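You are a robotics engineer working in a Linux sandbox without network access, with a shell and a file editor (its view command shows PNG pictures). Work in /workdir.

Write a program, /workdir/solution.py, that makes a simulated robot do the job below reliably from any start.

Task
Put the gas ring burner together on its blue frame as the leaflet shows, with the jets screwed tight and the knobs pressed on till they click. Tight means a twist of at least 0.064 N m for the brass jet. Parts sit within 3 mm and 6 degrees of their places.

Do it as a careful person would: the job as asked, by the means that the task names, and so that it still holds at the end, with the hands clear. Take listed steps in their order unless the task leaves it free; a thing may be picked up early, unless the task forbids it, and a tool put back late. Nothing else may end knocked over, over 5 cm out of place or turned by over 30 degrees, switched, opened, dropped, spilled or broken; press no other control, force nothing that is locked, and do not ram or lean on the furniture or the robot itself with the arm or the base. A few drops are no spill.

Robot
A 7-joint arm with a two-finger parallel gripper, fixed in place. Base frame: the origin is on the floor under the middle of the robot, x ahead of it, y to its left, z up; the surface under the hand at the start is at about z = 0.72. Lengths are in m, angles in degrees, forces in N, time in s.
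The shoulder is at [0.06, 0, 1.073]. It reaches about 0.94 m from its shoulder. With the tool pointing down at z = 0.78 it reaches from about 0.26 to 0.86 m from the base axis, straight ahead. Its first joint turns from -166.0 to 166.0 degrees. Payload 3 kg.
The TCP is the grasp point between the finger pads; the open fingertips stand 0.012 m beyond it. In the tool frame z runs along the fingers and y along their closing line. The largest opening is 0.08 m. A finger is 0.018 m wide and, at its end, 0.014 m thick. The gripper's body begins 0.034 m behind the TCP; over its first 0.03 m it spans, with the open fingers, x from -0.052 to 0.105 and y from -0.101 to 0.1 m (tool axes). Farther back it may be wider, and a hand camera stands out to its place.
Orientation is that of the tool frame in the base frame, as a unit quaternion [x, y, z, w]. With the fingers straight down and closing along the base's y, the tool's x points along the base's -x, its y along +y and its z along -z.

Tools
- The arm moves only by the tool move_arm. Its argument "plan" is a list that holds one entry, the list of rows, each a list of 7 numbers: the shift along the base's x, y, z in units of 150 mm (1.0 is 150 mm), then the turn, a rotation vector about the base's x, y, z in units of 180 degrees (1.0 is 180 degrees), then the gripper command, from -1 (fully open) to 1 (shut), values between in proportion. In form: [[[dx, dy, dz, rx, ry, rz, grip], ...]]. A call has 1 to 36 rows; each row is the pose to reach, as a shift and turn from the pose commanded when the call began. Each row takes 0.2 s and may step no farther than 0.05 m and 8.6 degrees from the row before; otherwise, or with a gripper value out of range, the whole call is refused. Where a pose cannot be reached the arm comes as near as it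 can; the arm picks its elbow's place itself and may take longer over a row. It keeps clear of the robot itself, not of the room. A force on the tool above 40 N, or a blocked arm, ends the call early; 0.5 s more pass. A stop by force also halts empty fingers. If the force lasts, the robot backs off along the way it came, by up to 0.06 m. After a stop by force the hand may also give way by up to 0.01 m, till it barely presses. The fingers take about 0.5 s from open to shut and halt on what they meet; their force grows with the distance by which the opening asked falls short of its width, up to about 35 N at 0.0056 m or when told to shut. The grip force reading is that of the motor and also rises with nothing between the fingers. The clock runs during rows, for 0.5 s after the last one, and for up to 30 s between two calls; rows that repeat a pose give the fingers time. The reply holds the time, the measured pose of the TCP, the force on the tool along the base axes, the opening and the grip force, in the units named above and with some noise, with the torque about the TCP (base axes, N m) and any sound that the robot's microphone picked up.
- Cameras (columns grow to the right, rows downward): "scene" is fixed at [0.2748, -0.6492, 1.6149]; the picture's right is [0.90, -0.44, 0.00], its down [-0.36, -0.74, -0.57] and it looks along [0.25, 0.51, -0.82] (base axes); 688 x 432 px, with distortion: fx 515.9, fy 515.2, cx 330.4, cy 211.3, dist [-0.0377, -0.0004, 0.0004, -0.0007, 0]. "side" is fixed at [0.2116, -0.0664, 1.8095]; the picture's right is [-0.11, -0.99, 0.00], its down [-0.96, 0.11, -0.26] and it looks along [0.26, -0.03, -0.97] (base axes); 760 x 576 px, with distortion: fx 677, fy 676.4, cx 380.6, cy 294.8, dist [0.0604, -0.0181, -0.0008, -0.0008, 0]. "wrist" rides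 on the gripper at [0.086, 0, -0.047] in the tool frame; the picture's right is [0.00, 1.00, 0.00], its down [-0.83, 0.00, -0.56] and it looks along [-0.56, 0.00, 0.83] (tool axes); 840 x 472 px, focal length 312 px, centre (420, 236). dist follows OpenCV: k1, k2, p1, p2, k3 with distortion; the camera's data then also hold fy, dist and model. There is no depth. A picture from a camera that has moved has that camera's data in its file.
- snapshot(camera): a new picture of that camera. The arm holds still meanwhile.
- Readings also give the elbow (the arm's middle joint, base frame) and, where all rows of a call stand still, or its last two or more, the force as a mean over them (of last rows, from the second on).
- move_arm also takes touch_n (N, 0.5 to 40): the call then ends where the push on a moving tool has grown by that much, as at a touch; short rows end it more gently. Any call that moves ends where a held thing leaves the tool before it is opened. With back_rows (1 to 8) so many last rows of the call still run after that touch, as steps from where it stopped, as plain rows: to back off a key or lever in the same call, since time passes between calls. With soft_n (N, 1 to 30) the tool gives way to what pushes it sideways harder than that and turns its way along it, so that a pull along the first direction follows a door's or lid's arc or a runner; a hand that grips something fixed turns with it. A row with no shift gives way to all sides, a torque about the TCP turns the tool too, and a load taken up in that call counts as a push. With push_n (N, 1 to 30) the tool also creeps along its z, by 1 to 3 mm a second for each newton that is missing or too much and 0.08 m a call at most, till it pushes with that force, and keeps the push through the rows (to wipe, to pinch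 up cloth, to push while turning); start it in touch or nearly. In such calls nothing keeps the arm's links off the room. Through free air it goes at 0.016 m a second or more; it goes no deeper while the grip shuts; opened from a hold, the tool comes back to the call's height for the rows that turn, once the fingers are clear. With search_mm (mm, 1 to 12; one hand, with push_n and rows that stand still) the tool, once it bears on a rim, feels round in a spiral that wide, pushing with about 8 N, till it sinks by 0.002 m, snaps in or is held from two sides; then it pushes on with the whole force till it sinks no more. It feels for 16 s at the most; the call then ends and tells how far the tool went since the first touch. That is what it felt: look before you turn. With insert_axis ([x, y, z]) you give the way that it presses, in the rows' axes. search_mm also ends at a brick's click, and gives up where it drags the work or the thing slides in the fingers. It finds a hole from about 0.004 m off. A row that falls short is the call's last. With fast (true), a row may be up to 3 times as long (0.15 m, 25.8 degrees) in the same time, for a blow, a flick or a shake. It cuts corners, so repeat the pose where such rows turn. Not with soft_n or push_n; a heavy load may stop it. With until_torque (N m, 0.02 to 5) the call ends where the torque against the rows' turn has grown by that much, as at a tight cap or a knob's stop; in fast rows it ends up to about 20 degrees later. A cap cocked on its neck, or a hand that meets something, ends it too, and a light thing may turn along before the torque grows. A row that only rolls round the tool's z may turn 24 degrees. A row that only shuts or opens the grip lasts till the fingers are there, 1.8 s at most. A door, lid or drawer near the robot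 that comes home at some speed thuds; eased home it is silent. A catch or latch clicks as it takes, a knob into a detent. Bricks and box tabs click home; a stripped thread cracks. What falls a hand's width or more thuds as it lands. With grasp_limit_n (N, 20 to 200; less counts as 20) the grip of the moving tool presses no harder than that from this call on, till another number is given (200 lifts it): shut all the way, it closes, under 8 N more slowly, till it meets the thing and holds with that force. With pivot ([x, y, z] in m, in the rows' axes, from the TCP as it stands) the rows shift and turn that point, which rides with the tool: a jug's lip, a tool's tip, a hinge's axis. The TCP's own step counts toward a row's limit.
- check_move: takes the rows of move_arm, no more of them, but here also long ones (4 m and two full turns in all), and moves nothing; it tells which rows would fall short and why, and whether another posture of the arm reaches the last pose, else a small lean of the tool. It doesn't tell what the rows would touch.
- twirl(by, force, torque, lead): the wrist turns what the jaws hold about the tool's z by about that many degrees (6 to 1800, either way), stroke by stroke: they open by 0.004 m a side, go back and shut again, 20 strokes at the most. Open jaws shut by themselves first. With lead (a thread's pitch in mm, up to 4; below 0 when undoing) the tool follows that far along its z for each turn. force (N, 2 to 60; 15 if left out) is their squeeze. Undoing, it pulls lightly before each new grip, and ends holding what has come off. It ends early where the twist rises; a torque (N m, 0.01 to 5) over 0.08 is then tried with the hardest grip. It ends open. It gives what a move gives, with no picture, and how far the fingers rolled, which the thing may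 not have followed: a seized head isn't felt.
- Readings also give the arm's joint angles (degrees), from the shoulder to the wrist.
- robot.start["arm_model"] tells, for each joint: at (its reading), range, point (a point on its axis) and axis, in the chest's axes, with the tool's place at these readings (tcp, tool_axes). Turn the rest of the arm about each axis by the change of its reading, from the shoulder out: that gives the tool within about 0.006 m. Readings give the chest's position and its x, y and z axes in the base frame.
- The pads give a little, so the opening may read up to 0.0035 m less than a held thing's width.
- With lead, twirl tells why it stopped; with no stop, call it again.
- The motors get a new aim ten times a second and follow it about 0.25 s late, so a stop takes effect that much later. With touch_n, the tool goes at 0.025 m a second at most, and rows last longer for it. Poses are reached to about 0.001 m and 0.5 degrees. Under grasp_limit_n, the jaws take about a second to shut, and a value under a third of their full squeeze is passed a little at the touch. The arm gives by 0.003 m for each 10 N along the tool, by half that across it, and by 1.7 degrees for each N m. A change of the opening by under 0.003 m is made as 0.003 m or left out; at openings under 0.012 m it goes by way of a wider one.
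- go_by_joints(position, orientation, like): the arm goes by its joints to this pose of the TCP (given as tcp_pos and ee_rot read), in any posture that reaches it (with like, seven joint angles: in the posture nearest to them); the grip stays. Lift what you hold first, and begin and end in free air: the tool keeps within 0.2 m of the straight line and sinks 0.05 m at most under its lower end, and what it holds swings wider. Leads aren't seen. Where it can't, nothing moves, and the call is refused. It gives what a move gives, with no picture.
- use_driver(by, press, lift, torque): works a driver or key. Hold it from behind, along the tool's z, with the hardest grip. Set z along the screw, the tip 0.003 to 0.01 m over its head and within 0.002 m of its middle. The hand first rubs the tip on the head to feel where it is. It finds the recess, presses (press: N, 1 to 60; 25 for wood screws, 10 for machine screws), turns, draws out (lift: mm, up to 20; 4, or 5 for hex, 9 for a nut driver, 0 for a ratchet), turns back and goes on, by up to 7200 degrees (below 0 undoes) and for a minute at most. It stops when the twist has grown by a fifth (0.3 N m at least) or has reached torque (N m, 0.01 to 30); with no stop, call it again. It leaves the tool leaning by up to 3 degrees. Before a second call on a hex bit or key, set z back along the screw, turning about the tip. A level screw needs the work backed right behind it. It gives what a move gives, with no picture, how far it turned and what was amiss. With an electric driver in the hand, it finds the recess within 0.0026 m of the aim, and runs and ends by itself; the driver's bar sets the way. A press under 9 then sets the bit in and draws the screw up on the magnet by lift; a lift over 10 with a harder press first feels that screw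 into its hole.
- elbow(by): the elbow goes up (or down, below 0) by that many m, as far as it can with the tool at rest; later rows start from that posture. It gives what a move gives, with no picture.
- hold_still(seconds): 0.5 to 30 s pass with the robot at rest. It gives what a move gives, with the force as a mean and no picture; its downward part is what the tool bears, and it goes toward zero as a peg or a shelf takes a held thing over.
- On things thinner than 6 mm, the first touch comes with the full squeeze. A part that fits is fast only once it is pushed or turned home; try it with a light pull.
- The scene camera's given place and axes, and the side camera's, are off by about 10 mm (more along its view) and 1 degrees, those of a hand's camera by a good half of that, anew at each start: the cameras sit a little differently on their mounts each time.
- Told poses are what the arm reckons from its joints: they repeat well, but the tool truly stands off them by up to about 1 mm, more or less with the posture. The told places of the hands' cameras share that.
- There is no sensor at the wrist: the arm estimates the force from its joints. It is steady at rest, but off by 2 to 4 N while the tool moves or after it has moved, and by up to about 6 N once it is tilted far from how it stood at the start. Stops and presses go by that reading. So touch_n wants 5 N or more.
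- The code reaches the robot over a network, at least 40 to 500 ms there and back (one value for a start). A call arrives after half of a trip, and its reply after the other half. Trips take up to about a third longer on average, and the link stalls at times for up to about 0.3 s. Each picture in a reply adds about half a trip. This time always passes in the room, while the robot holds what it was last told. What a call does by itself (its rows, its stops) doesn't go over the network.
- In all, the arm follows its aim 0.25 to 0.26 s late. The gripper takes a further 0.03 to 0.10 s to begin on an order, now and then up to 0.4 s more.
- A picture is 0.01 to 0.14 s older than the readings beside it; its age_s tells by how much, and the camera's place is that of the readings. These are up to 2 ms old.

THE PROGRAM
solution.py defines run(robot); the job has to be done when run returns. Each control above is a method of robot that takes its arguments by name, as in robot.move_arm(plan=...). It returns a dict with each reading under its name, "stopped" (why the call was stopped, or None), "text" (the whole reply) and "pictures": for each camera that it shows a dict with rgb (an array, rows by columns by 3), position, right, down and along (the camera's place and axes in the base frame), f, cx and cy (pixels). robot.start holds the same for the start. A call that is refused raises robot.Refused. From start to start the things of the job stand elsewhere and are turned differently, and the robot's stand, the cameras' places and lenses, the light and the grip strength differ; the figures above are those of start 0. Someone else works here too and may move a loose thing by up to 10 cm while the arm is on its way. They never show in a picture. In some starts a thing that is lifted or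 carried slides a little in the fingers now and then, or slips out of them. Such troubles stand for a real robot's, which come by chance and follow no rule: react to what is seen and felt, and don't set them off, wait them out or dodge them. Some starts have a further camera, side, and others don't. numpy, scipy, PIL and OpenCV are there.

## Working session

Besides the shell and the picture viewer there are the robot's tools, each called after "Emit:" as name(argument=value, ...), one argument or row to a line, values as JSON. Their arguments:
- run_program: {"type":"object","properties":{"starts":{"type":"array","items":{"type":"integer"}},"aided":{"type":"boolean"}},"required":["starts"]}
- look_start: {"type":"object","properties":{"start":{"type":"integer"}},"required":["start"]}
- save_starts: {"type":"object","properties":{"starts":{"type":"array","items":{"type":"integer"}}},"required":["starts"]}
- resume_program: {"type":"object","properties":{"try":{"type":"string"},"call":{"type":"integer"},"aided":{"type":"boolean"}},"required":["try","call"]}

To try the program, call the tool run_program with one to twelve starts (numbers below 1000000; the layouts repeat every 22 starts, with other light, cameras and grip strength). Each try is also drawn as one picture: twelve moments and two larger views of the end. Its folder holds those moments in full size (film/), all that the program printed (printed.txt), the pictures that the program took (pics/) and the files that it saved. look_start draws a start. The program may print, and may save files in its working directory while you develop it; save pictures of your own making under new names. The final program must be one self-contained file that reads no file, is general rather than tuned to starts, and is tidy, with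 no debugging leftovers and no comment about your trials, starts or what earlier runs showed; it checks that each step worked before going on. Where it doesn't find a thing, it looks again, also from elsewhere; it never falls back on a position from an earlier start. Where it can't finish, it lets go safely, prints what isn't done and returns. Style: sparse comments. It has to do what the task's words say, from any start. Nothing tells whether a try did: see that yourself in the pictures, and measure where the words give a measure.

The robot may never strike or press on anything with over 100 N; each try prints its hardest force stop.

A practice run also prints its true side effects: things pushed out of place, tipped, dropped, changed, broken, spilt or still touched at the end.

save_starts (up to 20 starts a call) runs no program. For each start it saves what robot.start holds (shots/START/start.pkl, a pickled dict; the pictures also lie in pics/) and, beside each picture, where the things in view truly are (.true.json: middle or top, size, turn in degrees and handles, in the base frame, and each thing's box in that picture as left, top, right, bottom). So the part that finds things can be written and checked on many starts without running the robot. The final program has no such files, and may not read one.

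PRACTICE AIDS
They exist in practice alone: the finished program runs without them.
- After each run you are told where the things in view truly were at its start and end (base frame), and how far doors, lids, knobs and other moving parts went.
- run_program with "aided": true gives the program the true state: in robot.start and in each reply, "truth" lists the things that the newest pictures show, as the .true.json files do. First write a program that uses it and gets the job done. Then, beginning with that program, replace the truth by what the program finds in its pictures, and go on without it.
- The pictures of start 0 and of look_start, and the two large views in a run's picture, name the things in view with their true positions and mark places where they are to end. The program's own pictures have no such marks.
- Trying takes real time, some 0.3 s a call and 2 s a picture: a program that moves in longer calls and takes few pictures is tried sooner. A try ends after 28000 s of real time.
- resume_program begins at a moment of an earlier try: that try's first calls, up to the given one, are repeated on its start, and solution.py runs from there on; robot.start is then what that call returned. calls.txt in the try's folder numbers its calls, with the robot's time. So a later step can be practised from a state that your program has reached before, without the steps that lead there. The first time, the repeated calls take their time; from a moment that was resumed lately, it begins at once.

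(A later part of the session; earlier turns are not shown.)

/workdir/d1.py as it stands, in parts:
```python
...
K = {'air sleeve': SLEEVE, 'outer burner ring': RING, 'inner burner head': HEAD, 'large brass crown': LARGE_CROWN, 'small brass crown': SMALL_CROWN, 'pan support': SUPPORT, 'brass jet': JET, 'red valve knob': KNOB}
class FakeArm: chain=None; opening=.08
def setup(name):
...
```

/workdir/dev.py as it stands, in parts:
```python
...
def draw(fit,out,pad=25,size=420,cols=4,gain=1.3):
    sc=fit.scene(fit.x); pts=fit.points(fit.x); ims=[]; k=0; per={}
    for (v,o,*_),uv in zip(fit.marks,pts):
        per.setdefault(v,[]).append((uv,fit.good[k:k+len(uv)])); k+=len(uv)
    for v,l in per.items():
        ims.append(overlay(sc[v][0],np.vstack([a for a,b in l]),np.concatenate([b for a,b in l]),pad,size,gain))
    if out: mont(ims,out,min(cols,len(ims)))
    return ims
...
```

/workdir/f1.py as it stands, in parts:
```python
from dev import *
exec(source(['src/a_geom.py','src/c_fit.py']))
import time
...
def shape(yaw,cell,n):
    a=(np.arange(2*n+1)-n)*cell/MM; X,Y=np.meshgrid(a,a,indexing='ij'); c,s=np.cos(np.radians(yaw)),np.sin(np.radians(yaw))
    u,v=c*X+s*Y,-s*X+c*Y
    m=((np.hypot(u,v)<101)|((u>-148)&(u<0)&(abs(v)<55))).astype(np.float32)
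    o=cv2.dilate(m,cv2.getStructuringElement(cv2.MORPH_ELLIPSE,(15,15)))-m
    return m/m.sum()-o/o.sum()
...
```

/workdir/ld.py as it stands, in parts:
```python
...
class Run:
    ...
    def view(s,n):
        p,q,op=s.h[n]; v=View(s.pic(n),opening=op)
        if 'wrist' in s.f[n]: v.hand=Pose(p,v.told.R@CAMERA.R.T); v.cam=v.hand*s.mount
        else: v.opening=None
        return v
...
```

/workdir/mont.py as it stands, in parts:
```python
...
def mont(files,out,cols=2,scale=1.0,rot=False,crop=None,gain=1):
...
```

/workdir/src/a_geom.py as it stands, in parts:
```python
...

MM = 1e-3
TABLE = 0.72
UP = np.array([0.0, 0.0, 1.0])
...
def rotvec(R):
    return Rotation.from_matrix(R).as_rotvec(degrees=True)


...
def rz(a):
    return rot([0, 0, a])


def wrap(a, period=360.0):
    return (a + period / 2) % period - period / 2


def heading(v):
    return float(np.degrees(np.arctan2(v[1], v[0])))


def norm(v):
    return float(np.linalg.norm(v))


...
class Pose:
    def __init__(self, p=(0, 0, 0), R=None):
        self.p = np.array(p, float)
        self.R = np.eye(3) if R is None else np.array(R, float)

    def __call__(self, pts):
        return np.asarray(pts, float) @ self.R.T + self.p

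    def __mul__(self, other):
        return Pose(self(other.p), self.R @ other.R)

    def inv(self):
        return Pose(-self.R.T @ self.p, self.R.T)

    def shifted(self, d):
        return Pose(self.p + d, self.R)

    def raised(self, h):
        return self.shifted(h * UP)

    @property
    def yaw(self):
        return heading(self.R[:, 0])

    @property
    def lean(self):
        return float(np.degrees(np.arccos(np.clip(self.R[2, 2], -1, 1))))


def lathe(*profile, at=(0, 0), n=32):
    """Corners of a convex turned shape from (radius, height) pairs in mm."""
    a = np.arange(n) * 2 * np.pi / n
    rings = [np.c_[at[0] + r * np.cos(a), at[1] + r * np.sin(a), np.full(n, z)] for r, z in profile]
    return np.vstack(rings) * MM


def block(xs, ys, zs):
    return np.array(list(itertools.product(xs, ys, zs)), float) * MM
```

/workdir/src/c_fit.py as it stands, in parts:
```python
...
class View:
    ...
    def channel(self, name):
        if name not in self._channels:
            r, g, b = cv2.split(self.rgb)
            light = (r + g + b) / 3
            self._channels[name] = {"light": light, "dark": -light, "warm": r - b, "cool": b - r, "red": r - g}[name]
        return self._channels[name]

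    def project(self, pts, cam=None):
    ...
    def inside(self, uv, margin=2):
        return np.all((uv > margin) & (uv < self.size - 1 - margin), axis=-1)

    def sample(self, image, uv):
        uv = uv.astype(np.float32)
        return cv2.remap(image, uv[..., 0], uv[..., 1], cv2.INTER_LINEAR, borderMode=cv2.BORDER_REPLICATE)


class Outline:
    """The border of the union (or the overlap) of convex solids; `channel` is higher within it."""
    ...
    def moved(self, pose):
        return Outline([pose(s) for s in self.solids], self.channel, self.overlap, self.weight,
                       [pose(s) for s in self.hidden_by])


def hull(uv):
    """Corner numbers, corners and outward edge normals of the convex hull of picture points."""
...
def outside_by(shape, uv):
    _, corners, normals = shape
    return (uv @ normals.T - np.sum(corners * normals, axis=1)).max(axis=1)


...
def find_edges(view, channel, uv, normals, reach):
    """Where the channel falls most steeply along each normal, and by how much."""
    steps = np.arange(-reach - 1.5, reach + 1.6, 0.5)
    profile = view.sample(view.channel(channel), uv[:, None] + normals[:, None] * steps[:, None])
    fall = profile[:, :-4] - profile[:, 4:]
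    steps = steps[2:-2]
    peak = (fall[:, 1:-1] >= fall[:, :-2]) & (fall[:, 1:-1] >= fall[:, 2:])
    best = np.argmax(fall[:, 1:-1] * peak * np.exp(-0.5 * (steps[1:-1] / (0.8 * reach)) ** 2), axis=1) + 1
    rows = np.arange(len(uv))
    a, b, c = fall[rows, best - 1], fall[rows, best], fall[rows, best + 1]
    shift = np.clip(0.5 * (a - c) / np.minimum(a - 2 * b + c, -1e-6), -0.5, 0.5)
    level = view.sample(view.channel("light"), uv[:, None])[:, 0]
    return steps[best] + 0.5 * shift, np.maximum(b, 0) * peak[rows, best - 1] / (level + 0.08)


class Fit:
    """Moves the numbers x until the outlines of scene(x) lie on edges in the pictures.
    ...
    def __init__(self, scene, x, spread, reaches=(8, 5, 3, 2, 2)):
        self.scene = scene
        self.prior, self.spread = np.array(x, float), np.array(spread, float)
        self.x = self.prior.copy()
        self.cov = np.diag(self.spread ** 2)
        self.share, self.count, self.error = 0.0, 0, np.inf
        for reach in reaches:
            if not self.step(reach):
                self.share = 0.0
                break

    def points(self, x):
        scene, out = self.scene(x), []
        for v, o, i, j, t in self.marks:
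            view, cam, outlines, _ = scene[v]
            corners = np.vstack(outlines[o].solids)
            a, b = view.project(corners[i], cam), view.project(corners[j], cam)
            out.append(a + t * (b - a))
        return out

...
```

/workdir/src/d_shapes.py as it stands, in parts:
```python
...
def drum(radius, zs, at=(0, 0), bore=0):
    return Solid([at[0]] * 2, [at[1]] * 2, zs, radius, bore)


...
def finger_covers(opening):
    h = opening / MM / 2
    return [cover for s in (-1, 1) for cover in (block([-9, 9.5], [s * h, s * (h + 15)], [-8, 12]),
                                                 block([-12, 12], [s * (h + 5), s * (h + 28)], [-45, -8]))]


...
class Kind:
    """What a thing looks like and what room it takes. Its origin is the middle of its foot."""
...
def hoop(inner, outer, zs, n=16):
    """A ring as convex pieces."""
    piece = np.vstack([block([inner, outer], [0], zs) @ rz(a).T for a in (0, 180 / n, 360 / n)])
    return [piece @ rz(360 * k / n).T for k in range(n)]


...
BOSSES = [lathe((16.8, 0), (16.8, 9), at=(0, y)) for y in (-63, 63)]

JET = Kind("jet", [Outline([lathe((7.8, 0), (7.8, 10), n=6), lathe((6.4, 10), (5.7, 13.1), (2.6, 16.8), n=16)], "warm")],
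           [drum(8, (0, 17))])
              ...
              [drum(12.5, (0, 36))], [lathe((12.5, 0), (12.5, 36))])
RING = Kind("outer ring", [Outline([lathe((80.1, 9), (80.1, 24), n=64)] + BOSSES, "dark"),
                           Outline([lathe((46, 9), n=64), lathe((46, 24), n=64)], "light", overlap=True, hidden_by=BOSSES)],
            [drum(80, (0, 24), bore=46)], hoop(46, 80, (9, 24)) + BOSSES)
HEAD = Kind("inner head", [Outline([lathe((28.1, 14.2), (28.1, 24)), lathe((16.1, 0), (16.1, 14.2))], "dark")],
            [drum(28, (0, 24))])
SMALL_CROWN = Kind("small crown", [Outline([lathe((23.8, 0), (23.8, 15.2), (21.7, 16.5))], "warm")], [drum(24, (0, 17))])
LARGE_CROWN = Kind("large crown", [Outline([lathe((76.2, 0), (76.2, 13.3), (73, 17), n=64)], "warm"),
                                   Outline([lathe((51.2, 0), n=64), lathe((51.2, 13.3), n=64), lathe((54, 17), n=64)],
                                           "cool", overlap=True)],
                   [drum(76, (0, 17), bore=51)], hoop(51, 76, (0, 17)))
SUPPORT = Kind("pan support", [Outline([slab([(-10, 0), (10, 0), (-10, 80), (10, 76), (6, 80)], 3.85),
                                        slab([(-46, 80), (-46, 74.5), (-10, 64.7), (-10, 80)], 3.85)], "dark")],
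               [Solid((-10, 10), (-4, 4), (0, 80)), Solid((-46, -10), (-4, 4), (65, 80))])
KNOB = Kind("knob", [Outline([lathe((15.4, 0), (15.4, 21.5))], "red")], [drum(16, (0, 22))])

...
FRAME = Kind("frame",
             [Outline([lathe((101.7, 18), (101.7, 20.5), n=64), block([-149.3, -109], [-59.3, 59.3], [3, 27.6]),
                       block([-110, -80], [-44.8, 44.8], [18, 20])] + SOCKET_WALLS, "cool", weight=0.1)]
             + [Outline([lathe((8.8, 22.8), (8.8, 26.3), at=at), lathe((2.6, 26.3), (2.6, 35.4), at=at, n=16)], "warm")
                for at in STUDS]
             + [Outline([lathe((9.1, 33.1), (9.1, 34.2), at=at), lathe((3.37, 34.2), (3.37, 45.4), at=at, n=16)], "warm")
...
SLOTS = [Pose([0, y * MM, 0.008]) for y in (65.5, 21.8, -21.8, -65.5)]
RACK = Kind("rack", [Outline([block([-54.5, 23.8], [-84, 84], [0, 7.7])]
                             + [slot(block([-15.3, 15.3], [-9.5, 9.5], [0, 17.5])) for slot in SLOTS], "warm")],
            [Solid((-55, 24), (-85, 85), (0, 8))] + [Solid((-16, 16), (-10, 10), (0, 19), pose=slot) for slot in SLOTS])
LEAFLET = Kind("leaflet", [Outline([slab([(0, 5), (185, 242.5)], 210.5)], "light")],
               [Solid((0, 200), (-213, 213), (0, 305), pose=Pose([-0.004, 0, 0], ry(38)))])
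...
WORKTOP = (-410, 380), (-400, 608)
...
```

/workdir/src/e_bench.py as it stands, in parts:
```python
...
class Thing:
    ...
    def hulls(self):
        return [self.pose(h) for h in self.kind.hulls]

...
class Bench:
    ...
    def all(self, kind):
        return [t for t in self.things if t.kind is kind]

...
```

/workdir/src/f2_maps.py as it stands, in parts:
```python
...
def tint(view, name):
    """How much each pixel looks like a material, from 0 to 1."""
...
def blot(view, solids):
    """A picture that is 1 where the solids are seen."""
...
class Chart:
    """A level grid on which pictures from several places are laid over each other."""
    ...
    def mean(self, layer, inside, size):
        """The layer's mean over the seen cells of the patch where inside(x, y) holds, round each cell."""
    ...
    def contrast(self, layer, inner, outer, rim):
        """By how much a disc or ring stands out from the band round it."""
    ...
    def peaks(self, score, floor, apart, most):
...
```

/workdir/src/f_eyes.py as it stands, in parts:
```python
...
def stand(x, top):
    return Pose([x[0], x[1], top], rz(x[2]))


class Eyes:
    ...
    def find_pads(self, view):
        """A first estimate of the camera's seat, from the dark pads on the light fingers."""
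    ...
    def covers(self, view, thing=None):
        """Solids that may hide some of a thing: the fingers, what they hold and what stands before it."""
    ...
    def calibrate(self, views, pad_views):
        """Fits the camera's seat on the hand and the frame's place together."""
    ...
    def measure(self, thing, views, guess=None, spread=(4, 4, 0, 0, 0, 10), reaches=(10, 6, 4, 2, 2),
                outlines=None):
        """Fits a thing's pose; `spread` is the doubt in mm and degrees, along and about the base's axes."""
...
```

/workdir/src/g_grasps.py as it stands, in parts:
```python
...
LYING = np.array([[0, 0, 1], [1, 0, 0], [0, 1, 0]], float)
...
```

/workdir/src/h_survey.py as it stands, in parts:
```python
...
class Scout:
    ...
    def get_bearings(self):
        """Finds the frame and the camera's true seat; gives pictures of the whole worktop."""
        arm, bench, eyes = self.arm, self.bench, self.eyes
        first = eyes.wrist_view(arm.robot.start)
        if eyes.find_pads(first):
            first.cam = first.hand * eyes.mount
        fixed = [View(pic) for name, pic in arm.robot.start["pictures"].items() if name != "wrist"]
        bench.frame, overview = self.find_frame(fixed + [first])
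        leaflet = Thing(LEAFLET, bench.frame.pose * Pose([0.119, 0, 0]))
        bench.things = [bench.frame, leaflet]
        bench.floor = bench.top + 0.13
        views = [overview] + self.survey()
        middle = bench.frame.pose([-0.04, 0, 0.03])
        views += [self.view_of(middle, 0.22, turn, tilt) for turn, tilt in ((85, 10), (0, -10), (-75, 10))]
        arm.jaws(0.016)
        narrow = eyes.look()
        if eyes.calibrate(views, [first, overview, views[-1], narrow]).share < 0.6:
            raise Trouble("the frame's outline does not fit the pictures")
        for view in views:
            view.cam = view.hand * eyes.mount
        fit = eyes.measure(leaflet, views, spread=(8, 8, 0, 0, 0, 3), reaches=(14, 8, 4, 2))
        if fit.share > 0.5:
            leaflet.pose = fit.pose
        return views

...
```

View /workdir/v/m.png

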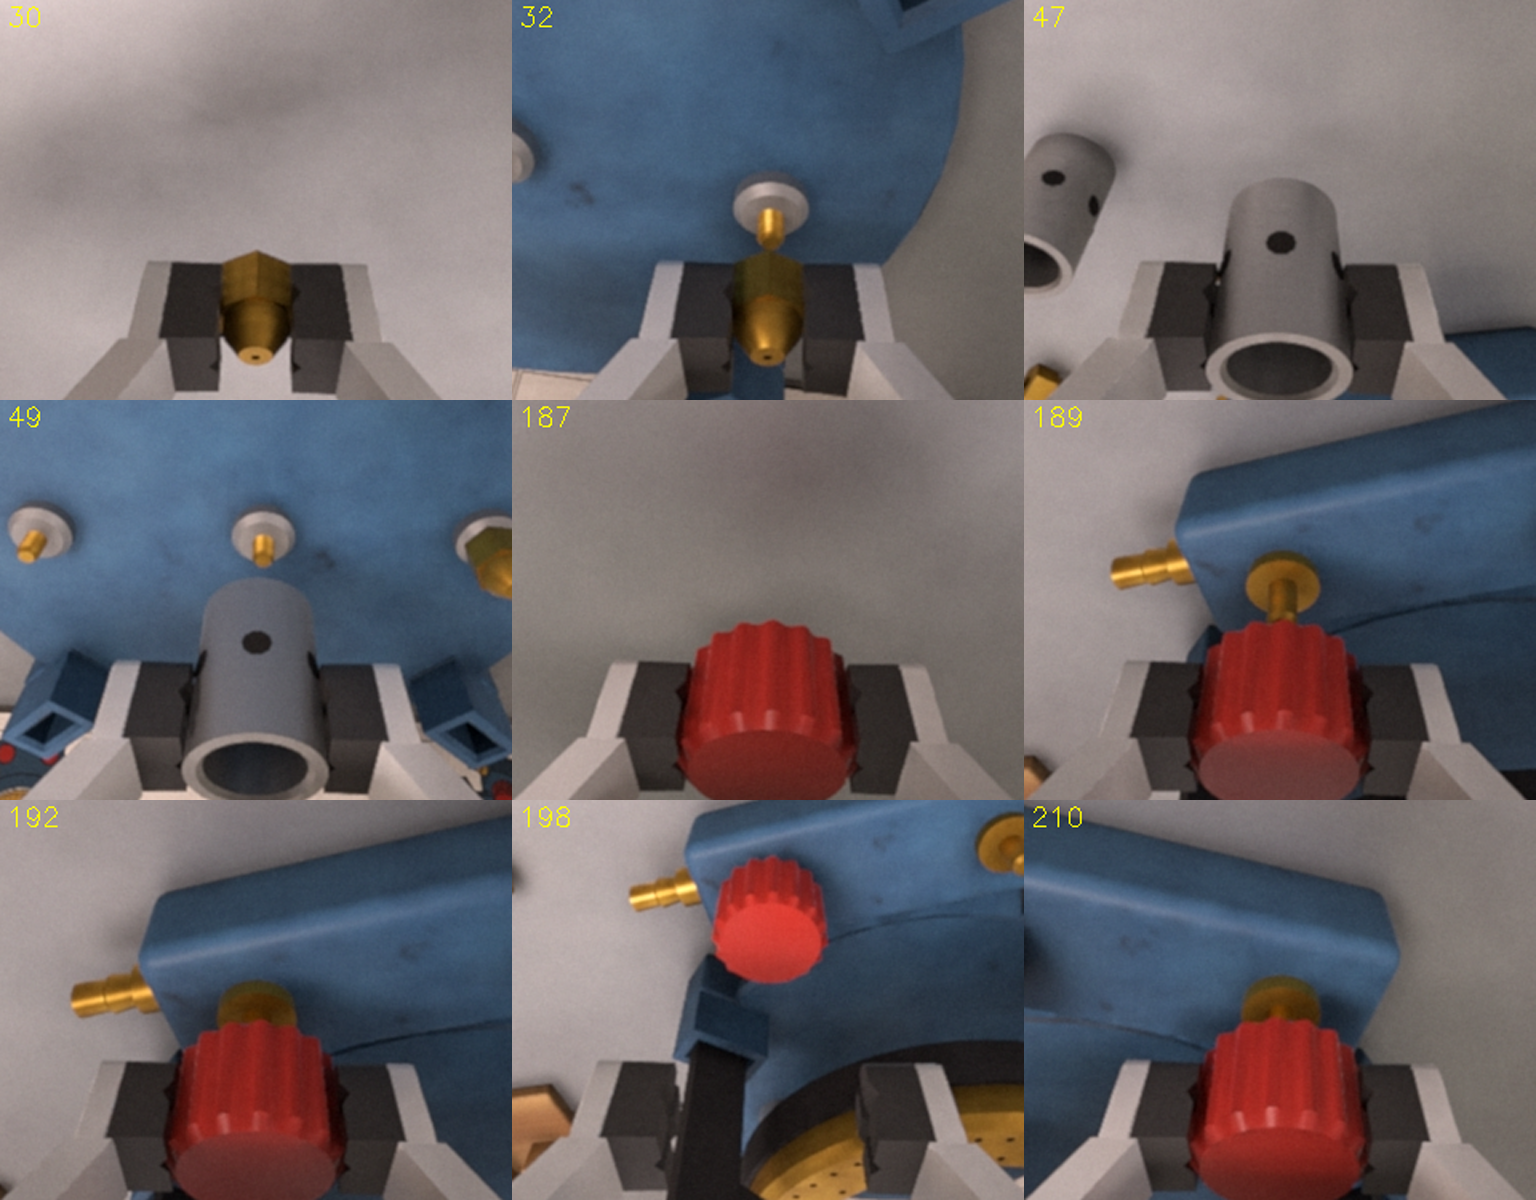

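```bash
cd /workdir && python - <<'E'
s=open('src/c_fit.py').read()
s=s.replace('''    profile = view.sample(view.channel(channel), uv[:, None] + normals[:, None] * steps[:, None])
    fall = profile[:, :-4] - profile[:, 4:]
''','''    across = uv[:, None] + normals[:, None] * steps[:, None]
    profiles = [view.sample(view.channel(name), across) for name in (("light", "warm") if channel == "any" else [channel])]
    falls = [profile[:, :-4] - profile[:, 4:] for profile in profiles]
    fall = np.hypot(*falls) if channel == "any" else falls[0]
''')
open('src/c_fit.py','w').write(s)
E
cat > m6.py <<'E'
from d1 import *
r=Run('006_start0'); bench=Bench(FakeArm()); eyes=Eyes(FakeArm(),bench)
v0=r.view(0); print(eyes.find_pads(v0)); r.mount=eyes.mount
bench.frame=Thing(FRAME,Pose([.65,-.18,.72])); bench.things=[bench.frame]
vs=[r.view(n) for n in (2,4,6,8,10)]
f=eyes.calibrate(vs,[v0,vs[0],vs[-1]]); print(f.x,f.share,bench.frame.pose.p,bench.frame.pose.yaw)
r.mount=eyes.mount; top=bench.top
open(r.d+'/printed.txt','a').write('MOUNT %s\nFRAME %s\n'%([*eyes.mount.p.tolist(),*rotvec(eyes.mount.R).tolist()],[*bench.frame.pose.p.tolist(),bench.frame.pose.yaw])) if 'MOUNT' not in open(r.d+'/printed.txt').read() else 0
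def cov(v): return [v.hand(c) for c in finger_covers(v.opening)]
def joint(make,p0,ps,items,name):
    # items: (xy guess, table pics, held pic, other held pics)
    views=[([r.view(n) for n in t],r.view(h),[r.view(n) for n in o]) for _,t,h,o in items]
    def scene(x):
        o=make(x[:len(p0)]); out=[]
        for k,(t,h,others) in enumerate(views):
            P=stand(x[len(p0)+3*k:],top)
            out+=[(v,v.cam,[a.moved(P) for a in o],cov(v)) for v in t]
            g=h.hand.raised(-.03); ih=g.inv()*P; ih.p[1]=0
            out+=[(v,v.cam,[a.moved(v.hand*ih) for a in o],cov(v)) for v in [h]+others]
        return out
    f=Fit(scene,[*p0,*np.ravel([i[0] for i in items])],[*ps,*[.002,.002,5 if name=='jet' else 0]*len(items)],(6,4,3,2,2,2))
    print(name,f.x,'\n  sd',np.sqrt(np.diag(f.cov))[:len(p0)],f.share,f.error); return draw(f,None,size=300)
ims=[]
ims+=joint(lambda p:[Outline([lathe((p[0],0),(p[1],p[2]),(p[3],22))],'red')],[15.2,15.4,20,13.5],[1,1,1,1],[((.4556,.1442,0),[182],187,[189]),((.3351,.2495,0),[200],205,[207])],'knob')
ims+=joint(lambda p:[Outline([lathe((p[0],p[1]))],'light'),Outline([lathe((p[2],p[3]))],'dark'),Outline([lathe((p[4],0),(p[4],34))],'any',hidden_by=[lathe((12.5,34),(12.5,36))])],[12,35.7,9.2,35.2,12.5],[1,1,1,1,.5],[((.3985,-.1974,0),[42],47,[49]),((.397,-.2606,0),[57],62,[64]),((.4085,-.3863,0),[72],77,[79])],'sleeve')
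mont(ims,'v/m.png',5)
E
python m6.py
```

```text
True
[ 0.0001  0.0001 -0.      0.0777 -0.0789  0.0052  0.6496 -0.181  -0.0312  0.7198] 0.9225352112676056 [ 0.6496 -0.181   0.7198] -0.03118255255526535
knob [15.2252 15.8713 18.5872 13.7733  0.4572  0.1454  0.      0.3358  0.2508  0.    ] 
  sd [0.1139 0.1173 0.3973 0.1099] 0.7723214285714286 0.5758102518369997
sleeve [12.6464 36.5332  8.98   35.6396 12.4015  0.3986 -0.1974  0.      0.3974 -0.2607  0.      0.4087 -0.3864  0.    ] 
  sd [0.0363 0.0442 0.0291 0.0442 0.0422] 0.8325605358062854 0.4943780324594221
```

View /workdir/v/m.png

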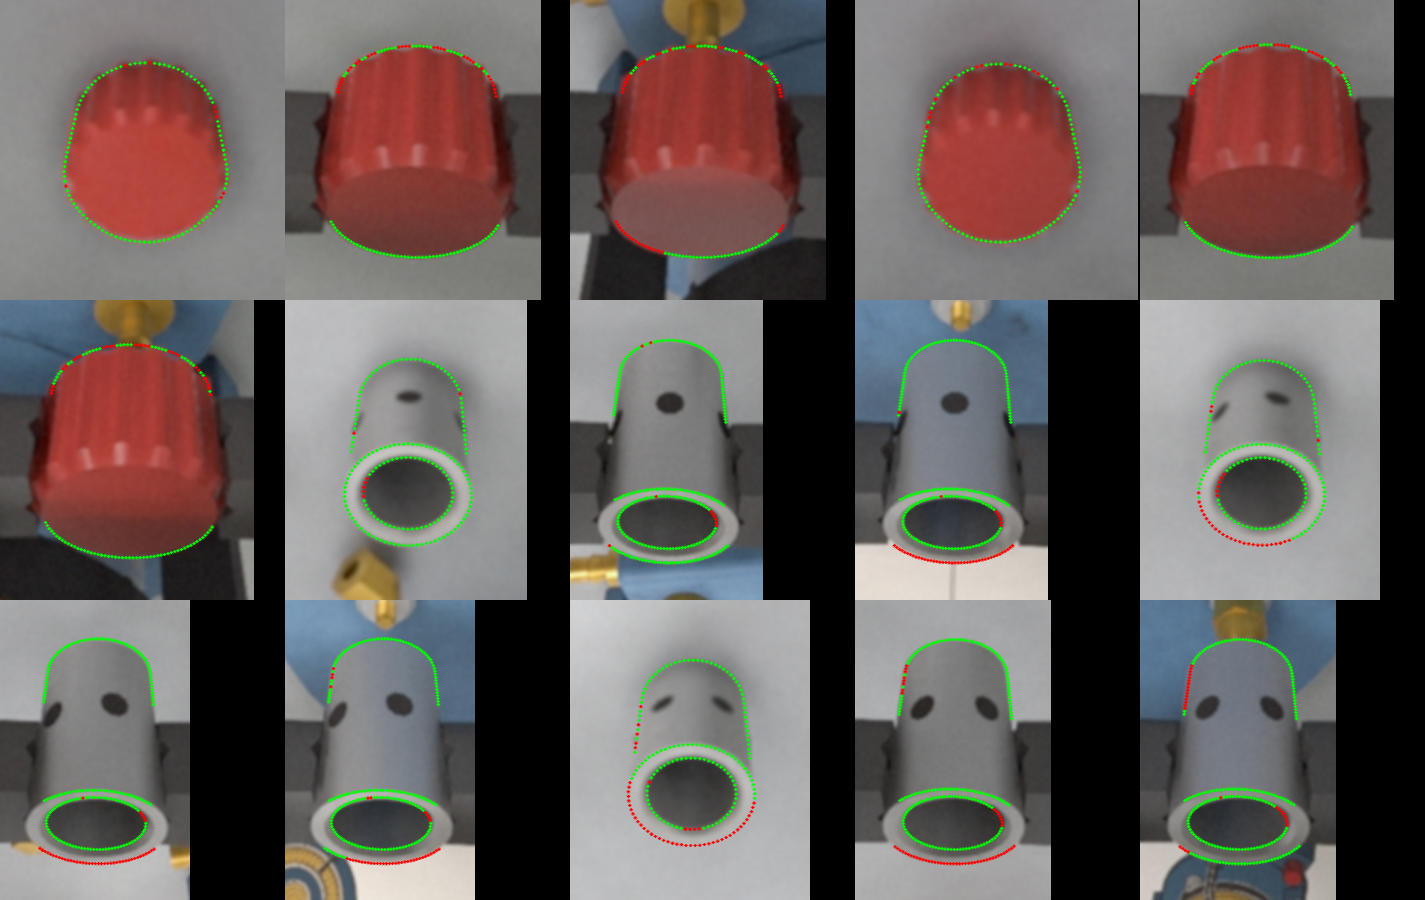

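```bash
cd /workdir && python - <<'E'
s=open('src/c_fit.py').read()
s=s.replace('''            self._channels[name] = {"light": light, "dark": -light, "warm": r - b, "cool": b - r, "red": r - g}[name]
''','''            self._channels[name] = {"light": light, "dark": -light, "warm": r - b, "cool": b - r, "red": r - g,
                                    "brass": 0.4 * r - b, "no brass": b - 0.4 * r}[name]
''')
open('src/c_fit.py','w').write(s)
s=open('m6.py').read()
s=s[:s.index('ims=[]')]+'''ims=[]
for ch in ('warm','brass'):
  mk=lambda p:[Outline([lathe((p[0],0),(p[0],p[1]),n=6),lathe((p[2],9),(p[2],p[3]),(p[4],p[5]),n=16)],ch)]
  h=r.view(30); yaw=heading(h.hand.R[:,1])-90
  ims+=joint(mk,[7.8,10,6.2,12,2.7,17],[.3,1,.5,1,.5,.3],[((.3176,-.4792,yaw),[25],30,[32])],'jet')
mont(ims,'v/m.png',3,1.3)
'''
open('m7.py','w').write(s)
E
python m7.py; grep -h -o '"name": "[a-z ]*", "centre": [^]]*], "size": [^]]*]' shots/0/pics/000_scene.true.json | sed 's/"centre[^]]*]//' | sort -u
```

```text
True
[ 0.0001  0.0001 -0.      0.0777 -0.0789  0.0052  0.6496 -0.181  -0.0312  0.7198] 0.9225352112676056 [ 0.6496 -0.181   0.7198] -0.03118255255526535
jet [  7.8051   9.8286   6.1999  12.1408   2.876   17.2376   0.3178  -0.4794 -31.1964] 
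  sd [0.1411 0.6938 0.3993 0.6388 0.2201 0.1844] 0.9701492537313433 0.45902443865064896
jet [  7.751    9.9259   6.2232  12.5978   3.0576  17.1492   0.3179  -0.4792 -31.2842] 
  sd [0.1406 0.7128 0.3486 0.5599 0.2045 0.1785] 0.9642857142857143 0.378003950802971
"name": "air sleeve", , "size": [0.025, 0.025, 0.036]
"name": "brass jet", , "size": [0.014, 0.016, 0.017]
"name": "inner burner head", , "size": [0.056, 0.056, 0.024]
"name": "large brass crown", , "size": [0.152, 0.152, 0.017]
"name": "outer burner ring", , "size": [0.16, 0.16, 0.024]
"name": "pan support", , "size": [0.056, 0.008, 0.08]
"name": "red valve knob", , "size": [0.032, 0.032, 0.022]
"name": "small brass crown", , "size": [0.048, 0.048, 0.017]
```

View /workdir/v/m.png

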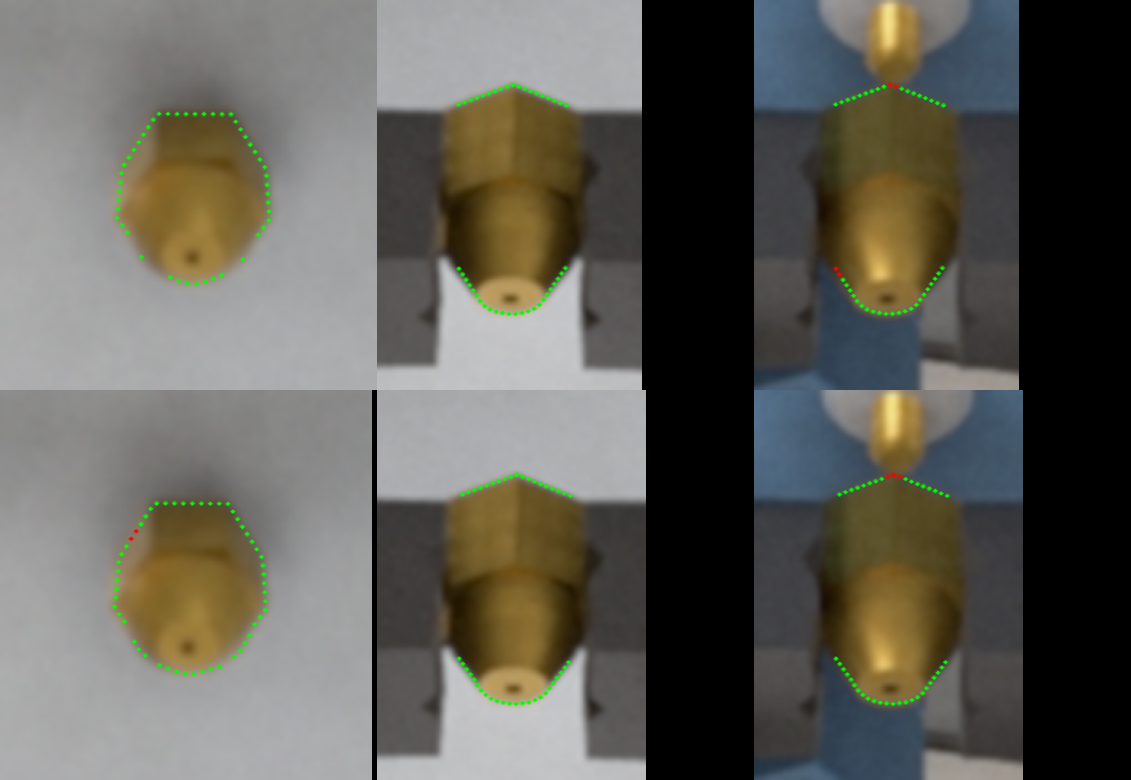

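```bash
cd /workdir && python - <<'E'
s=open('src/d_shapes.py').read()
a=s.index('JET = Kind'); b=s.index('RING = Kind')
s=s[:a]+'''JET = Kind("jet", [Outline([lathe((7.8, 0), (7.8, 10), n=6), lathe((6.2, 9), (6.2, 12.5), (3, 17.1), n=16)], "brass")],
           [drum(8, (0, 17))])
SLEEVE = Kind("air sleeve", [Outline([lathe((12.6, 36.4))], "any"), Outline([lathe((9, 35.6))], "dark"),
                             Outline([lathe((12.4, 0), (12.4, 34))], "any", weight=0.5, hidden_by=[lathe((12.5, 35))])],
              [drum(12.5, (0, 36))], [lathe((12.5, 0), (12.5, 36))])
'''+s[b:]
s=s.replace('lathe((15.4, 0), (15.4, 21.5))','lathe((15.3, 0), (15.8, 18.6), (13.8, 22))')
s=s.replace('(21.7, 16.5))], "warm")','(21.7, 16.5))], "brass")').replace('(73, 17), n=64)], "warm")','(73, 17), n=64)], "brass")').replace('''"cool", overlap=True)''','''"no brass", overlap=True)''')
s=s.replace('''SMALL_CROWN = Kind''','''BOSS_RIMS = Outline(BOSSES, "dark", hidden_by=hoop(46, 80, (9, 24)))
SMALL_CROWN = Kind''',1)
open('src/d_shapes.py','w').write(s)
E
cat > src/f3_search.py <<'E'


PARTS = {SUPPORT: 4, RING: 1, LARGE_CROWN: 1, HEAD: 1, SMALL_CROWN: 1, KNOB: 2, SLEEVE: 3, JET: 3}
# Material, height, inner and outer radius of the patch that gives a part away.
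PATCHES = {RING: ("dark", 22, 48, 78), LARGE_CROWN: ("brass", 14, 53, 74), HEAD: ("dark", 20, 0, 26),
           SMALL_CROWN: ("brass", 12, 0, 22), KNOB: ("red", 14, 0, 14), JET: ("brass", 7, 0, 6)}


class Search:
    """Finds the parts that the bench does not know yet in a set of pictures."""

    def __init__(self, eyes, views):
        self.eyes, self.bench, self.views = eyes, eyes.bench, views
        self.chart = Chart(self.bench.frame.pose, *WORKTOP, 2)

    def lay(self, name, height):
        known = [h for t in self.bench.things if t is not self.bench.held for h in t.hulls()]
        known += [self.bench.frame.pose(h) for h in STRANGERS]
        return self.chart.lay(self.views, name, height, [blot(v, known + self.eyes.covers(v)) for v in self.views])

    def guesses(self, kind, most):
        """Groups of poses, one group for each spot where such a part may be."""
        chart = self.chart
        if kind is RACK:
            layer, turns = self.lay("brass", 8), np.arange(0, 180, 10)

            def board(turn, grown):
                c, s = np.cos(np.radians(turn)), np.sin(np.radians(turn))
                return chart.mean(layer, lambda x, y: (abs(c * x + s * y) < 38 + grown) & (abs(c * y - s * x) < 83 + grown), 110)

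            scores = np.array([(2.7 * board(a, 0)[0] - 2.4 * board(a, 10)[0]) * (board(a, 0)[1] > 0.4) for a in turns])
            for at, _ in chart.peaks(scores.max(axis=0), 0.25, 60, most):
                cell = np.unravel_index(np.linalg.norm(chart.points - at, axis=-1).argmin(), scores.shape[1:])
                yaw = self.bench.frame.pose.yaw + turns[scores[:, cell[0], cell[1]].argmax()]
                yield [Pose(at, rz(yaw + a)) * Pose([0.0153, 0, 0]) for a in (0, 180)]
        elif kind is SLEEVE:
            layer = self.lay("level", 36)
            rim, seen = chart.mean(layer, lambda x, y: abs(np.hypot(x, y) - 10.8) < 1.5, 13)
            hole, seen_hole = chart.mean(layer, lambda x, y: np.hypot(x, y) < 7, 8)
            for at, _ in chart.peaks((rim - hole) * (seen > 0.7) * (seen_hole > 0.7), 0.25, 20, most):
                yield [Pose(at)]
        else:
            name, height, inner, outer = PATCHES[kind]
            for at, _ in chart.peaks(chart.contrast(self.lay(name, height), inner, outer, 8), 0.3, 1.5 * outer + 5, most):
                yield rests(kind, at)

    def find(self, kind, wanted):
        bench, found = self.bench, []
        for poses in self.guesses(kind, wanted + 3):
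            thing = Thing(kind, poses[0])
            fit = self.eyes.settle(thing, self.views, poses)
            if DEBUG: print(kind.name, np.round(fit.pose.p, 3), '%.0f share %.2f n %d err %.2f' % (fit.pose.yaw, fit.share, fit.count, fit.error), fit.sound)
            if fit.sound:
                thing.pose = fit.pose
                found.append((fit.quality, thing))
        for _, thing in sorted(found, key=lambda f: -f[0]):
            if len(bench.all(kind)) < PARTS.get(kind, 1) and all(norm(t.middle - thing.middle) > 0.012 for t in bench.all(kind)):
                bench.things.append(thing)

    def find_supports(self):
        bench = self.bench
        for rack, slot in itertools.product(bench.all(RACK), SLOTS):
            thing = Thing(SUPPORT, rack.pose * slot)
            if len(bench.all(SUPPORT)) < 4 and all(norm(t.middle - thing.middle) > 0.012 for t in bench.all(SUPPORT)):
                fit = self.eyes.settle(thing, self.views)
                if DEBUG: print('support', np.round(fit.pose.p, 3), '%.0f share %.2f n %d err %.2f' % (fit.pose.yaw, fit.share, fit.count, fit.error), fit.sound)
                if fit.sound:
                    thing.pose = fit.pose
                    bench.things.append(thing)

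    def run(self):
        """True if all parts are known afterwards."""
        bench = self.bench
        for kind in (RING, LARGE_CROWN, RACK, SUPPORT, HEAD, SMALL_CROWN, KNOB, SLEEVE, JET):
            wanted = PARTS.get(kind, 1) - len(bench.all(kind))
            if wanted and kind is SUPPORT:
                self.find_supports()
            elif wanted:
                self.find(kind, wanted)
        return all(len(bench.all(kind)) == n for kind, n in PARTS.items())


def rests(kind, at):
    """The poses in which a part may lie with its middle over a point of the worktop."""
    if kind is JET:
        return [Pose(at, rz(a)) * Pose([-0.007, 0, 0.00675], LYING) for a in range(0, 360, 45)] + [Pose(at, rz(a)) for a in (0, 30)]
    return [Pose(at)]
E
cat >> src/f_eyes.py <<'E'

    def sight(self, view, thing):
        """How large a thing is in a picture, counting only what is not hidden."""
        pts = thing.pose(thing.kind.points[::3])
        if ((pts - view.cam.p) @ view.cam.R[:, 2]).min() < 0.02:
            return 0.0
        uv = view.project(pts)
        seen = view.inside(uv)
        for cover in self.covers(view, thing) if seen.any() else []:
            seen &= outside_by(hull(view.project(cover)), uv) > 0
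        return float(seen.mean() > 0.35) * seen.mean() / norm(thing.middle - view.cam.p)

    def settle(self, thing, views, guesses=None, doubt=6):
        """The best fit of a thing that rests near one of the guessed poses."""
        kind = thing.kind
        sights = [self.sight(v, thing) for v in views]
        views = [views[k] for k in np.argsort(sights)[:-5:-1] if sights[k] > 0]
        if not views:
            return Fit(lambda x: [], [0], [0])
        reach = float(np.clip(doubt * MM * views[0].focal[0] / norm(thing.middle - views[0].cam.p), 4, 14))
        reaches = reach, max(3, 0.6 * reach), 3, 2, 2
        fits = []
        for guess in guesses or [thing.pose]:
            turns = kind in (JET, SUPPORT, RACK) or 20 < guess.lean < 160
            fits.append(self.measure(thing, views, guess, (doubt, doubt, 0, 0, 0, 20 * turns), reaches))
        best = max(fits, key=lambda f: f.quality)
        if kind is RING and best.sound:
            turned = [self.measure(thing, views, best.pose * Pose(R=rz(a)), (0, 0, 0, 0, 0, 8), (6, 3, 2), [BOSS_RIMS])
                      for a in range(0, 180, 12)]
            if DEBUG: print('   bosses', [(round(f.pose.yaw), f.count, round(f.share, 2)) for f in sorted(turned, key=lambda f: -f.count * f.share)[:5]])
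            best = self.measure(thing, views, max(turned, key=lambda f: f.count * f.share).pose, (2, 2, 0, 0, 0, 3), (3, 2, 2))
        return best
E
python - <<'E'
s=open('/workdir/src/c_fit.py').read()
s=s.replace('''    def points(self, x):''','''    @property
    def quality(self):
        return self.share - 0.4 * min(self.error, 2.0)

    @property
    def sound(self):
        return self.share > 0.6 and self.count >= 12

    def points(self, x):''')
s=s.replace("self.share, self.count, self.error = 0.0, 0, np.inf","self.share, self.count, self.error, self.pose = 0.0, 0, np.inf, Pose()")
open('/workdir/src/c_fit.py','w').write(s)
s=open('/workdir/src/d_shapes.py').read()
s+='''STRANGERS = [lathe((14, 0), (14, 14), at=(x, -415), n=12) for x in (-100, -29)] + [block([37, 89], [-560, -387], [0, 30])]
'''
open('/workdir/src/d_shapes.py','w').write(s)
s=open('/workdir/src/a_geom.py').read()
s=s.replace("MM = 1e-3\n","DEBUG = True\nMM = 1e-3\n")
open('/workdir/src/a_geom.py','w').write(s)
s=open('/workdir/src/h_survey.py').read()
s=s.replace("Pose([0.119, 0, 0])","Pose([0.13, -0.012, 0])").replace("spread=(8, 8, 0, 0, 0, 3), reaches=(14, 8, 4, 2)","spread=(12, 20, 0, 0, 0, 3), reaches=(30, 20, 12, 6, 3, 2)")
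open('/workdir/src/h_survey.py','w').write(s)
E
cat > d2.py <<'E'
from d1 import *
import ld
ld.DEBUG='-v' in sys.argv
def compare(bench,truth):
    out=[]
    for t in truth:
        k=K[t['name']]; c=np.array(t['centre']); ts=bench.all(k)
        def mid(b): return b.pose([-.018,0,.04]) if k is SUPPORT else b.middle
        if not ts or min(norm(mid(b)-c) for b in ts)>.01: out.append('MISSING '+t['name']); continue
        b=min(ts,key=lambda b:norm(mid(b)-c)); e=norm((mid(b)-c)[:2])/MM
        y={JET:lambda:wrap(heading(b.pose.R[:,2])-t['yaw']) if b.pose.lean>45 else 999,RING:lambda:wrap(b.pose.yaw-90-t['yaw'],180),SUPPORT:lambda:wrap(b.pose.yaw-t['yaw'])}.get(k,lambda:None)()
        out.append('%s %.1f'%(k.name.split()[-1][:3],e)+('' if y is None else '/%.0f'%y))
    return ' '.join(out)
if __name__=='__main__':
  for name in [a for a in sys.argv[1:] if a[0]!='-']:
    r,bench,eyes,views,truth=setup(name)
    t0=time.time(); ok=Search(eyes,views).run()
    print(name,ok,'%.0fs'%(time.time()-t0),compare(bench,truth))
E
python d2.py -v 007_start3
```

```text
   bosses [(25, 51, 0.57), (12, 49, 0.54), (49, 42, 0.61), (-1, 43, 0.51), (169, 30, 0.59)]
outer ring [0.39  0.493 0.72 ] 26 share 0.90 n 1042 err 0.41 True
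large crown [0.211 0.675 0.72 ] 0 share 0.96 n 767 err 0.53 True
rack [0.772 0.29  0.72 ] 70 share 0.69 n 536 err 0.60 True
rack [0.702 0.282 0.72 ] -110 share 0.32 n 249 err 0.57 False
rack [0.811 0.244 0.72 ] -110 share 0.31 n 218 err 0.57 False
rack [0.645 0.305 0.72 ] -111 share 0.16 n 130 err 0.59 False
support [0.709 0.312 0.728] 70 share 0.51 n 166 err 0.34 False
support [0.75  0.296 0.728] 70 share 0.54 n 217 err 0.53 False
support [0.792 0.281 0.728] 69 share 0.61 n 189 err 0.46 True
support [0.833 0.267 0.728] 70 share 0.84 n 120 err 0.39 True
inner head [0.286 0.36  0.72 ] 0 share 1.00 n 240 err 0.27 True
inner head [0.616 0.875 0.72 ] 0 share 0.25 n 10 err 0.48 False
inner head [0.79 0.23 0.72] 0 share 0.05 n 15 err 0.48 False
inner head [ 0.435 -0.011  0.72 ] 0 share 0.04 n 6 err 0.81 False
small crown [0.4   0.714 0.72 ] 0 share 0.97 n 259 err 0.51 True
knob [0.11  0.409 0.72 ] 0 share 0.72 n 42 err 0.63 True
knob [0.51  0.586 0.72 ] 0 share 0.82 n 154 err 0.54 True
air sleeve [0.624 0.102 0.72 ] 0 share 0.97 n 190 err 0.34 True
air sleeve [0.775 0.093 0.72 ] 0 share 0.93 n 273 err 0.36 True
air sleeve [0.756 0.301 0.72 ] 0 share 0.30 n 100 err 0.63 False
air sleeve [0.634 0.204 0.72 ] 0 share 0.96 n 445 err 0.40 True
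air sleeve [0.105 0.31  0.72 ] 0 share 0.21 n 23 err 0.60 False
air sleeve [0.716 0.314 0.72 ] 0 share 0.27 n 104 err 0.60 False
jet [0.464 0.253 0.726] -113 share 0.99 n 148 err 0.42 True
jet [0.603 0.164 0.726] -2 share 1.00 n 127 err 0.34 True
jet [0.599 0.219 0.726] -80 share 1.00 n 140 err 0.40 True
007_start3 False 4s sle 1.7 sle 1.1 sle 0.7 rin 0.6/-22 hea 0.4 cro 1.4 cro 1.4 MISSING pan support MISSING pan support sup 1.7/-1 sup 1.3/-0 jet 1.3/-4 jet 0.4/-4 jet 0.8/-4 kno 0.6 kno 0.4
```

```bash
cd /workdir && python - <<'E'
s=open('src/d_shapes.py').read()
s=s.replace('''BOSS_RIMS = Outline(BOSSES, "dark", hidden_by=hoop(46, 80, (9, 24)))\n''','')
s=s.replace('''[0, 17.5])) for slot in SLOTS], "warm")],''','''[0, 17.5])) for slot in SLOTS], "warm",
                             hidden_by=[slot(h) for slot in SLOTS for h in SUPPORT.hulls])],''')
open('src/d_shapes.py','w').write(s)
s=open('src/f_eyes.py').read()
a=s.index('            turned = [self.measure'); b=s.index('        return best')
s=s[:a]+'''            best = self.measure(thing, views, self.turn_bosses(best.pose, views), (2, 2, 0, 0, 0, 3), (3, 2, 2))
'''+s[b:]
s+='''
    def turn_bosses(self, pose, views):
        """The ring's pose, turned to where its two bosses darken the gap under it."""
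        turns = np.arange(0, 180, 2.0)
        rims = np.vstack([lathe((15.2, 1.5), at=(0, y), n=48) for y in (-63, 63)])
        pts = np.array([pose(rims @ rz(a).T) for a in turns])
        total = count = 0
        for view in views:
            uv = view.project(pts)
            body = blot(view, [pose(h) for h in hoop(45.5, 80.5, (8.5, 24), 32)] + self.covers(view, self.bench.held))
            seen = view.inside(uv) & (view.sample(body, uv) == 0)
            if seen.sum() > 50:
                level = view.sample(tint(view, "level"), uv)
                total = total + ((level - np.median(level[seen])) * seen).sum(axis=1)
                count = count + seen.sum(axis=1)
        score = total / (count + 10 + 0 * turns)
        if DEBUG: k = np.argmin(score); print('   bosses', turns[k], '%.2f next %.2f n %d' % (score[k], score[abs(wrap(turns - turns[k], 180)) > 25].min(), count[k]))
        return pose * Pose(R=rz(turns[np.argmin(score)]))
'''
s=s.replace('''                if ahead and (before or above or thing.kind in (FRAME, RACK, LEAFLET)) \\
''','''                alike = other.kind.outlines[0].channel == thing.kind.outlines[0].channel
                if ahead and (before or above or alike or thing.kind in (FRAME, RACK, LEAFLET)) \\
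''')
open('src/f_eyes.py','w').write(s)
s=open('src/f3_search.py').read()
a=s.index('    def find_supports'); b=s.index('    def run(self)')
s=s[:a]+'''    def find_supports(self):
        bench = self.bench
        known = bench.all(SUPPORT)
        fresh = [Thing(SUPPORT, rack.pose * slot) for rack in bench.all(RACK) for slot in SLOTS]
        fresh = [t for t in fresh if all(norm(t.middle - other.middle) > 0.012 for other in known)]
        bench.things += fresh
        fits = [self.eyes.settle(thing, self.views, doubt=3) for thing in fresh]
        for thing, fit in sorted(zip(fresh, fits), key=lambda pair: pair[1].quality):
            if DEBUG: print('support', np.round(fit.pose.p, 3), '%.0f share %.2f n %d err %.2f' % (fit.pose.yaw, fit.share, fit.count, fit.error), fit.sound)
            thing.pose = fit.pose
            if not fit.sound or len(bench.all(SUPPORT)) > 4:
                bench.things.remove(thing)

'''+s[b:]
open('src/f3_search.py','w').write(s)
E
python d2.py -v $(for i in 0 1 2 3 4 5 6 7 8 9; do echo 007_start$i; done) 007_start10 > v/log.txt; grep -E "^007|bosses" v/log.txt; echo; awk '/share/{k=$1; if($1=="air"||$1=="outer"||$1=="inner"||$1=="small"||$1=="large")k=$1$2; for(i=1;i<=NF;i++) if($i=="share") s=$(i+1); print k,$NF,s}' v/log.txt | sort | awk '{k=$1" "$2; if(!(k in lo)){lo[k]=$3} hi[k]=$3; n[k]++} END{for(k in lo) print k,n[k],lo[k],hi[k]}' | sort
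```

```text
   bosses 90.0 -0.41 next -0.08 n 19
007_start0 True 4s sle 1.1 sle 1.1 sle 0.9 rin 1.2/-1 hea 1.5 cro 1.0 cro 1.2 sup 0.4/-0 sup 1.6/-1 sup 1.7/-1 sup 1.8/-2 jet 0.9/-4 jet 1.2/-4 jet 2.0/-2 kno 0.3 kno 0.9
   bosses 0.0 -0.80 next -0.01 n 52
007_start1 True 4s sle 0.7 sle 1.2 sle 1.0 rin 1.0/-0 hea 1.5 cro 1.7 cro 0.8 sup 1.3/-0 sup 0.7/-0 sup 1.1/-0 sup 1.4/-0 jet 0.4/-5 jet 0.2/-4 jet 1.1/-5 kno 1.5 kno 1.2
   bosses 0.0 -0.70 next -0.04 n 29
007_start2 True 3s sle 0.4 sle 0.3 sle 0.7 rin 0.4/1 hea 0.1 cro 0.6 cro 0.4 sup 0.5/1 sup 0.4/0 sup 0.1/0 sup 0.3/0 jet 0.6/-4 jet 0.5/-3 jet 0.6/-5 kno 0.5 kno 0.5
   bosses 48.0 -0.79 next -0.11 n 47
007_start3 True 4s sle 1.7 sle 1.1 sle 0.7 rin 0.7/1 hea 0.4 cro 1.4 cro 1.4 sup 1.1/0 sup 0.9/-0 sup 1.5/-0 sup 1.3/-1 jet 1.3/-4 jet 0.4/-4 jet 0.8/-4 kno 0.6 kno 0.4
   bosses 6.0 -0.75 next -0.03 n 36
007_start4 True 4s sle 0.3 sle 0.7 sle 0.6 rin 0.2/-0 hea 0.2 cro 1.2 cro 0.7 sup 0.4/0 sup 0.3/0 sup 0.4/0 sup 0.8/0 jet 1.2/-8 jet 0.6/-5 jet 0.4/-5 kno 0.1 kno 0.5
007_start5 False 4s sle 0.6 sle 0.7 sle 0.5 MISSING outer burner ring hea 0.3 cro 0.7 cro 0.6 sup 0.3/-0 sup 0.5/-0 sup 0.4/-1 sup 0.5/-0 jet 0.6/-3 jet 0.5/-4 jet 1.0/-4 kno 0.4 kno 0.4
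   bosses 30.0 -0.48 next -0.04 n 9
007_start6 True 5s sle 0.7 sle 0.6 sle 0.8 rin 0.3/-0 hea 0.2 cro 1.1 cro 0.5 sup 0.7/-0 sup 0.8/0 sup 0.9/-0 sup 0.7/-0 jet 0.8/-2 jet 0.5/-4 jet 0.9/-4 kno 0.5 kno 0.8
   bosses 48.0 -0.81 next -0.05 n 39
007_start7 True 4s sle 1.3 sle 1.2 sle 0.7 rin 1.4/0 hea 1.5 cro 0.8 cro 1.7 sup 1.0/-0 sup 1.6/-0 sup 1.6/-0 sup 1.5/-0 jet 0.9/-5 jet 0.8/-4 jet 1.4/-1 kno 0.4 kno 1.1
   bosses 66.0 -0.17 next -0.07 n 14
007_start8 True 4s sle 0.1 sle 0.6 sle 0.4 rin 0.3/-56 hea 0.2 cro 1.7 cro 0.6 sup 1.2/-0 sup 0.7/-1 sup 1.3/-0 sup 0.5/-1 jet 0.7/-6 jet 0.5/-4 jet 0.5/-7 kno 1.3 kno 0.8
   bosses 0.0 -0.44 next -0.10 n 25
007_start9 True 4s sle 0.9 sle 0.4 sle 0.5 rin 0.5/0 hea 0.5 cro 1.4 cro 0.5 sup 0.7/-0 sup 0.7/-0 sup 0.6/-1 sup 0.5/-0 jet 0.4/-4 jet 1.0/-5 jet 0.7/-5 kno 0.5 kno 0.2
   bosses 174.0 -0.81 next -0.02 n 38
007_start10 True 4s sle 1.3 sle 0.4 sle 0.5 rin 0.5/1 hea 0.3 cro 0.3 cro 0.2 sup 1.0/-0 sup 1.5/-0 sup 0.7/-1 sup 1.2/-0 jet 0.5/-3 jet 0.6/-6 jet 1.5/-2 kno 1.2 kno 0.9

airsleeve False 33 0.07 0.34
airsleeve True 33 0.78 0.97
innerhead False 21 0.02 0.35
innerhead True 11 0.99 1.00
jet False 12 0.09 0.48
jet True 34 0.97 1.00
knob False 2 0.08 0.09
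knob True 22 0.72 1.00
largecrown True 11 0.91 0.99
outerring True 10 0.94 0.99
rack False 30 0.02 0.46
rack True 11 0.74 0.97
smallcrown False 2 0.13 0.19
smallcrown True 11 0.90 1.00
support True 44 0.64 0.90
```

```bash
cd /workdir && python d1.py 007_start5 && cp v/m.png v/a.png && python ld.py 007_start5 2 8 10 12 -f -c 2 -s 0.6 && python -c "
import cv2,numpy as np
a=cv2.imread('v/a.png')[:395,:1008];b=cv2.imread('v/m.png');cv2.imwrite('v/m.png',np.vstack([a,b[:,:1008]]))"; grep -B14 "^007_start5" v/log.txt | head -3;  grep -c . v/log.txt; grep -n "jet.*True" v/log.txt | awk '{print $0}' | sed -n 1,40p | cut -c1-70 | awk 'NR%1==0' | head -0
```

```text
0.7726483345031738 16
inner head [0.991 0.074 0.72 ] 0 share 0.16 n 25 err 0.64 False
inner head [0.504 0.172 0.72 ] 0 share 0.12 n 27 err 0.57 False
small crown [0.713 0.139 0.72 ] 0 share 0.98 n 314 err 0.47 True
308
```

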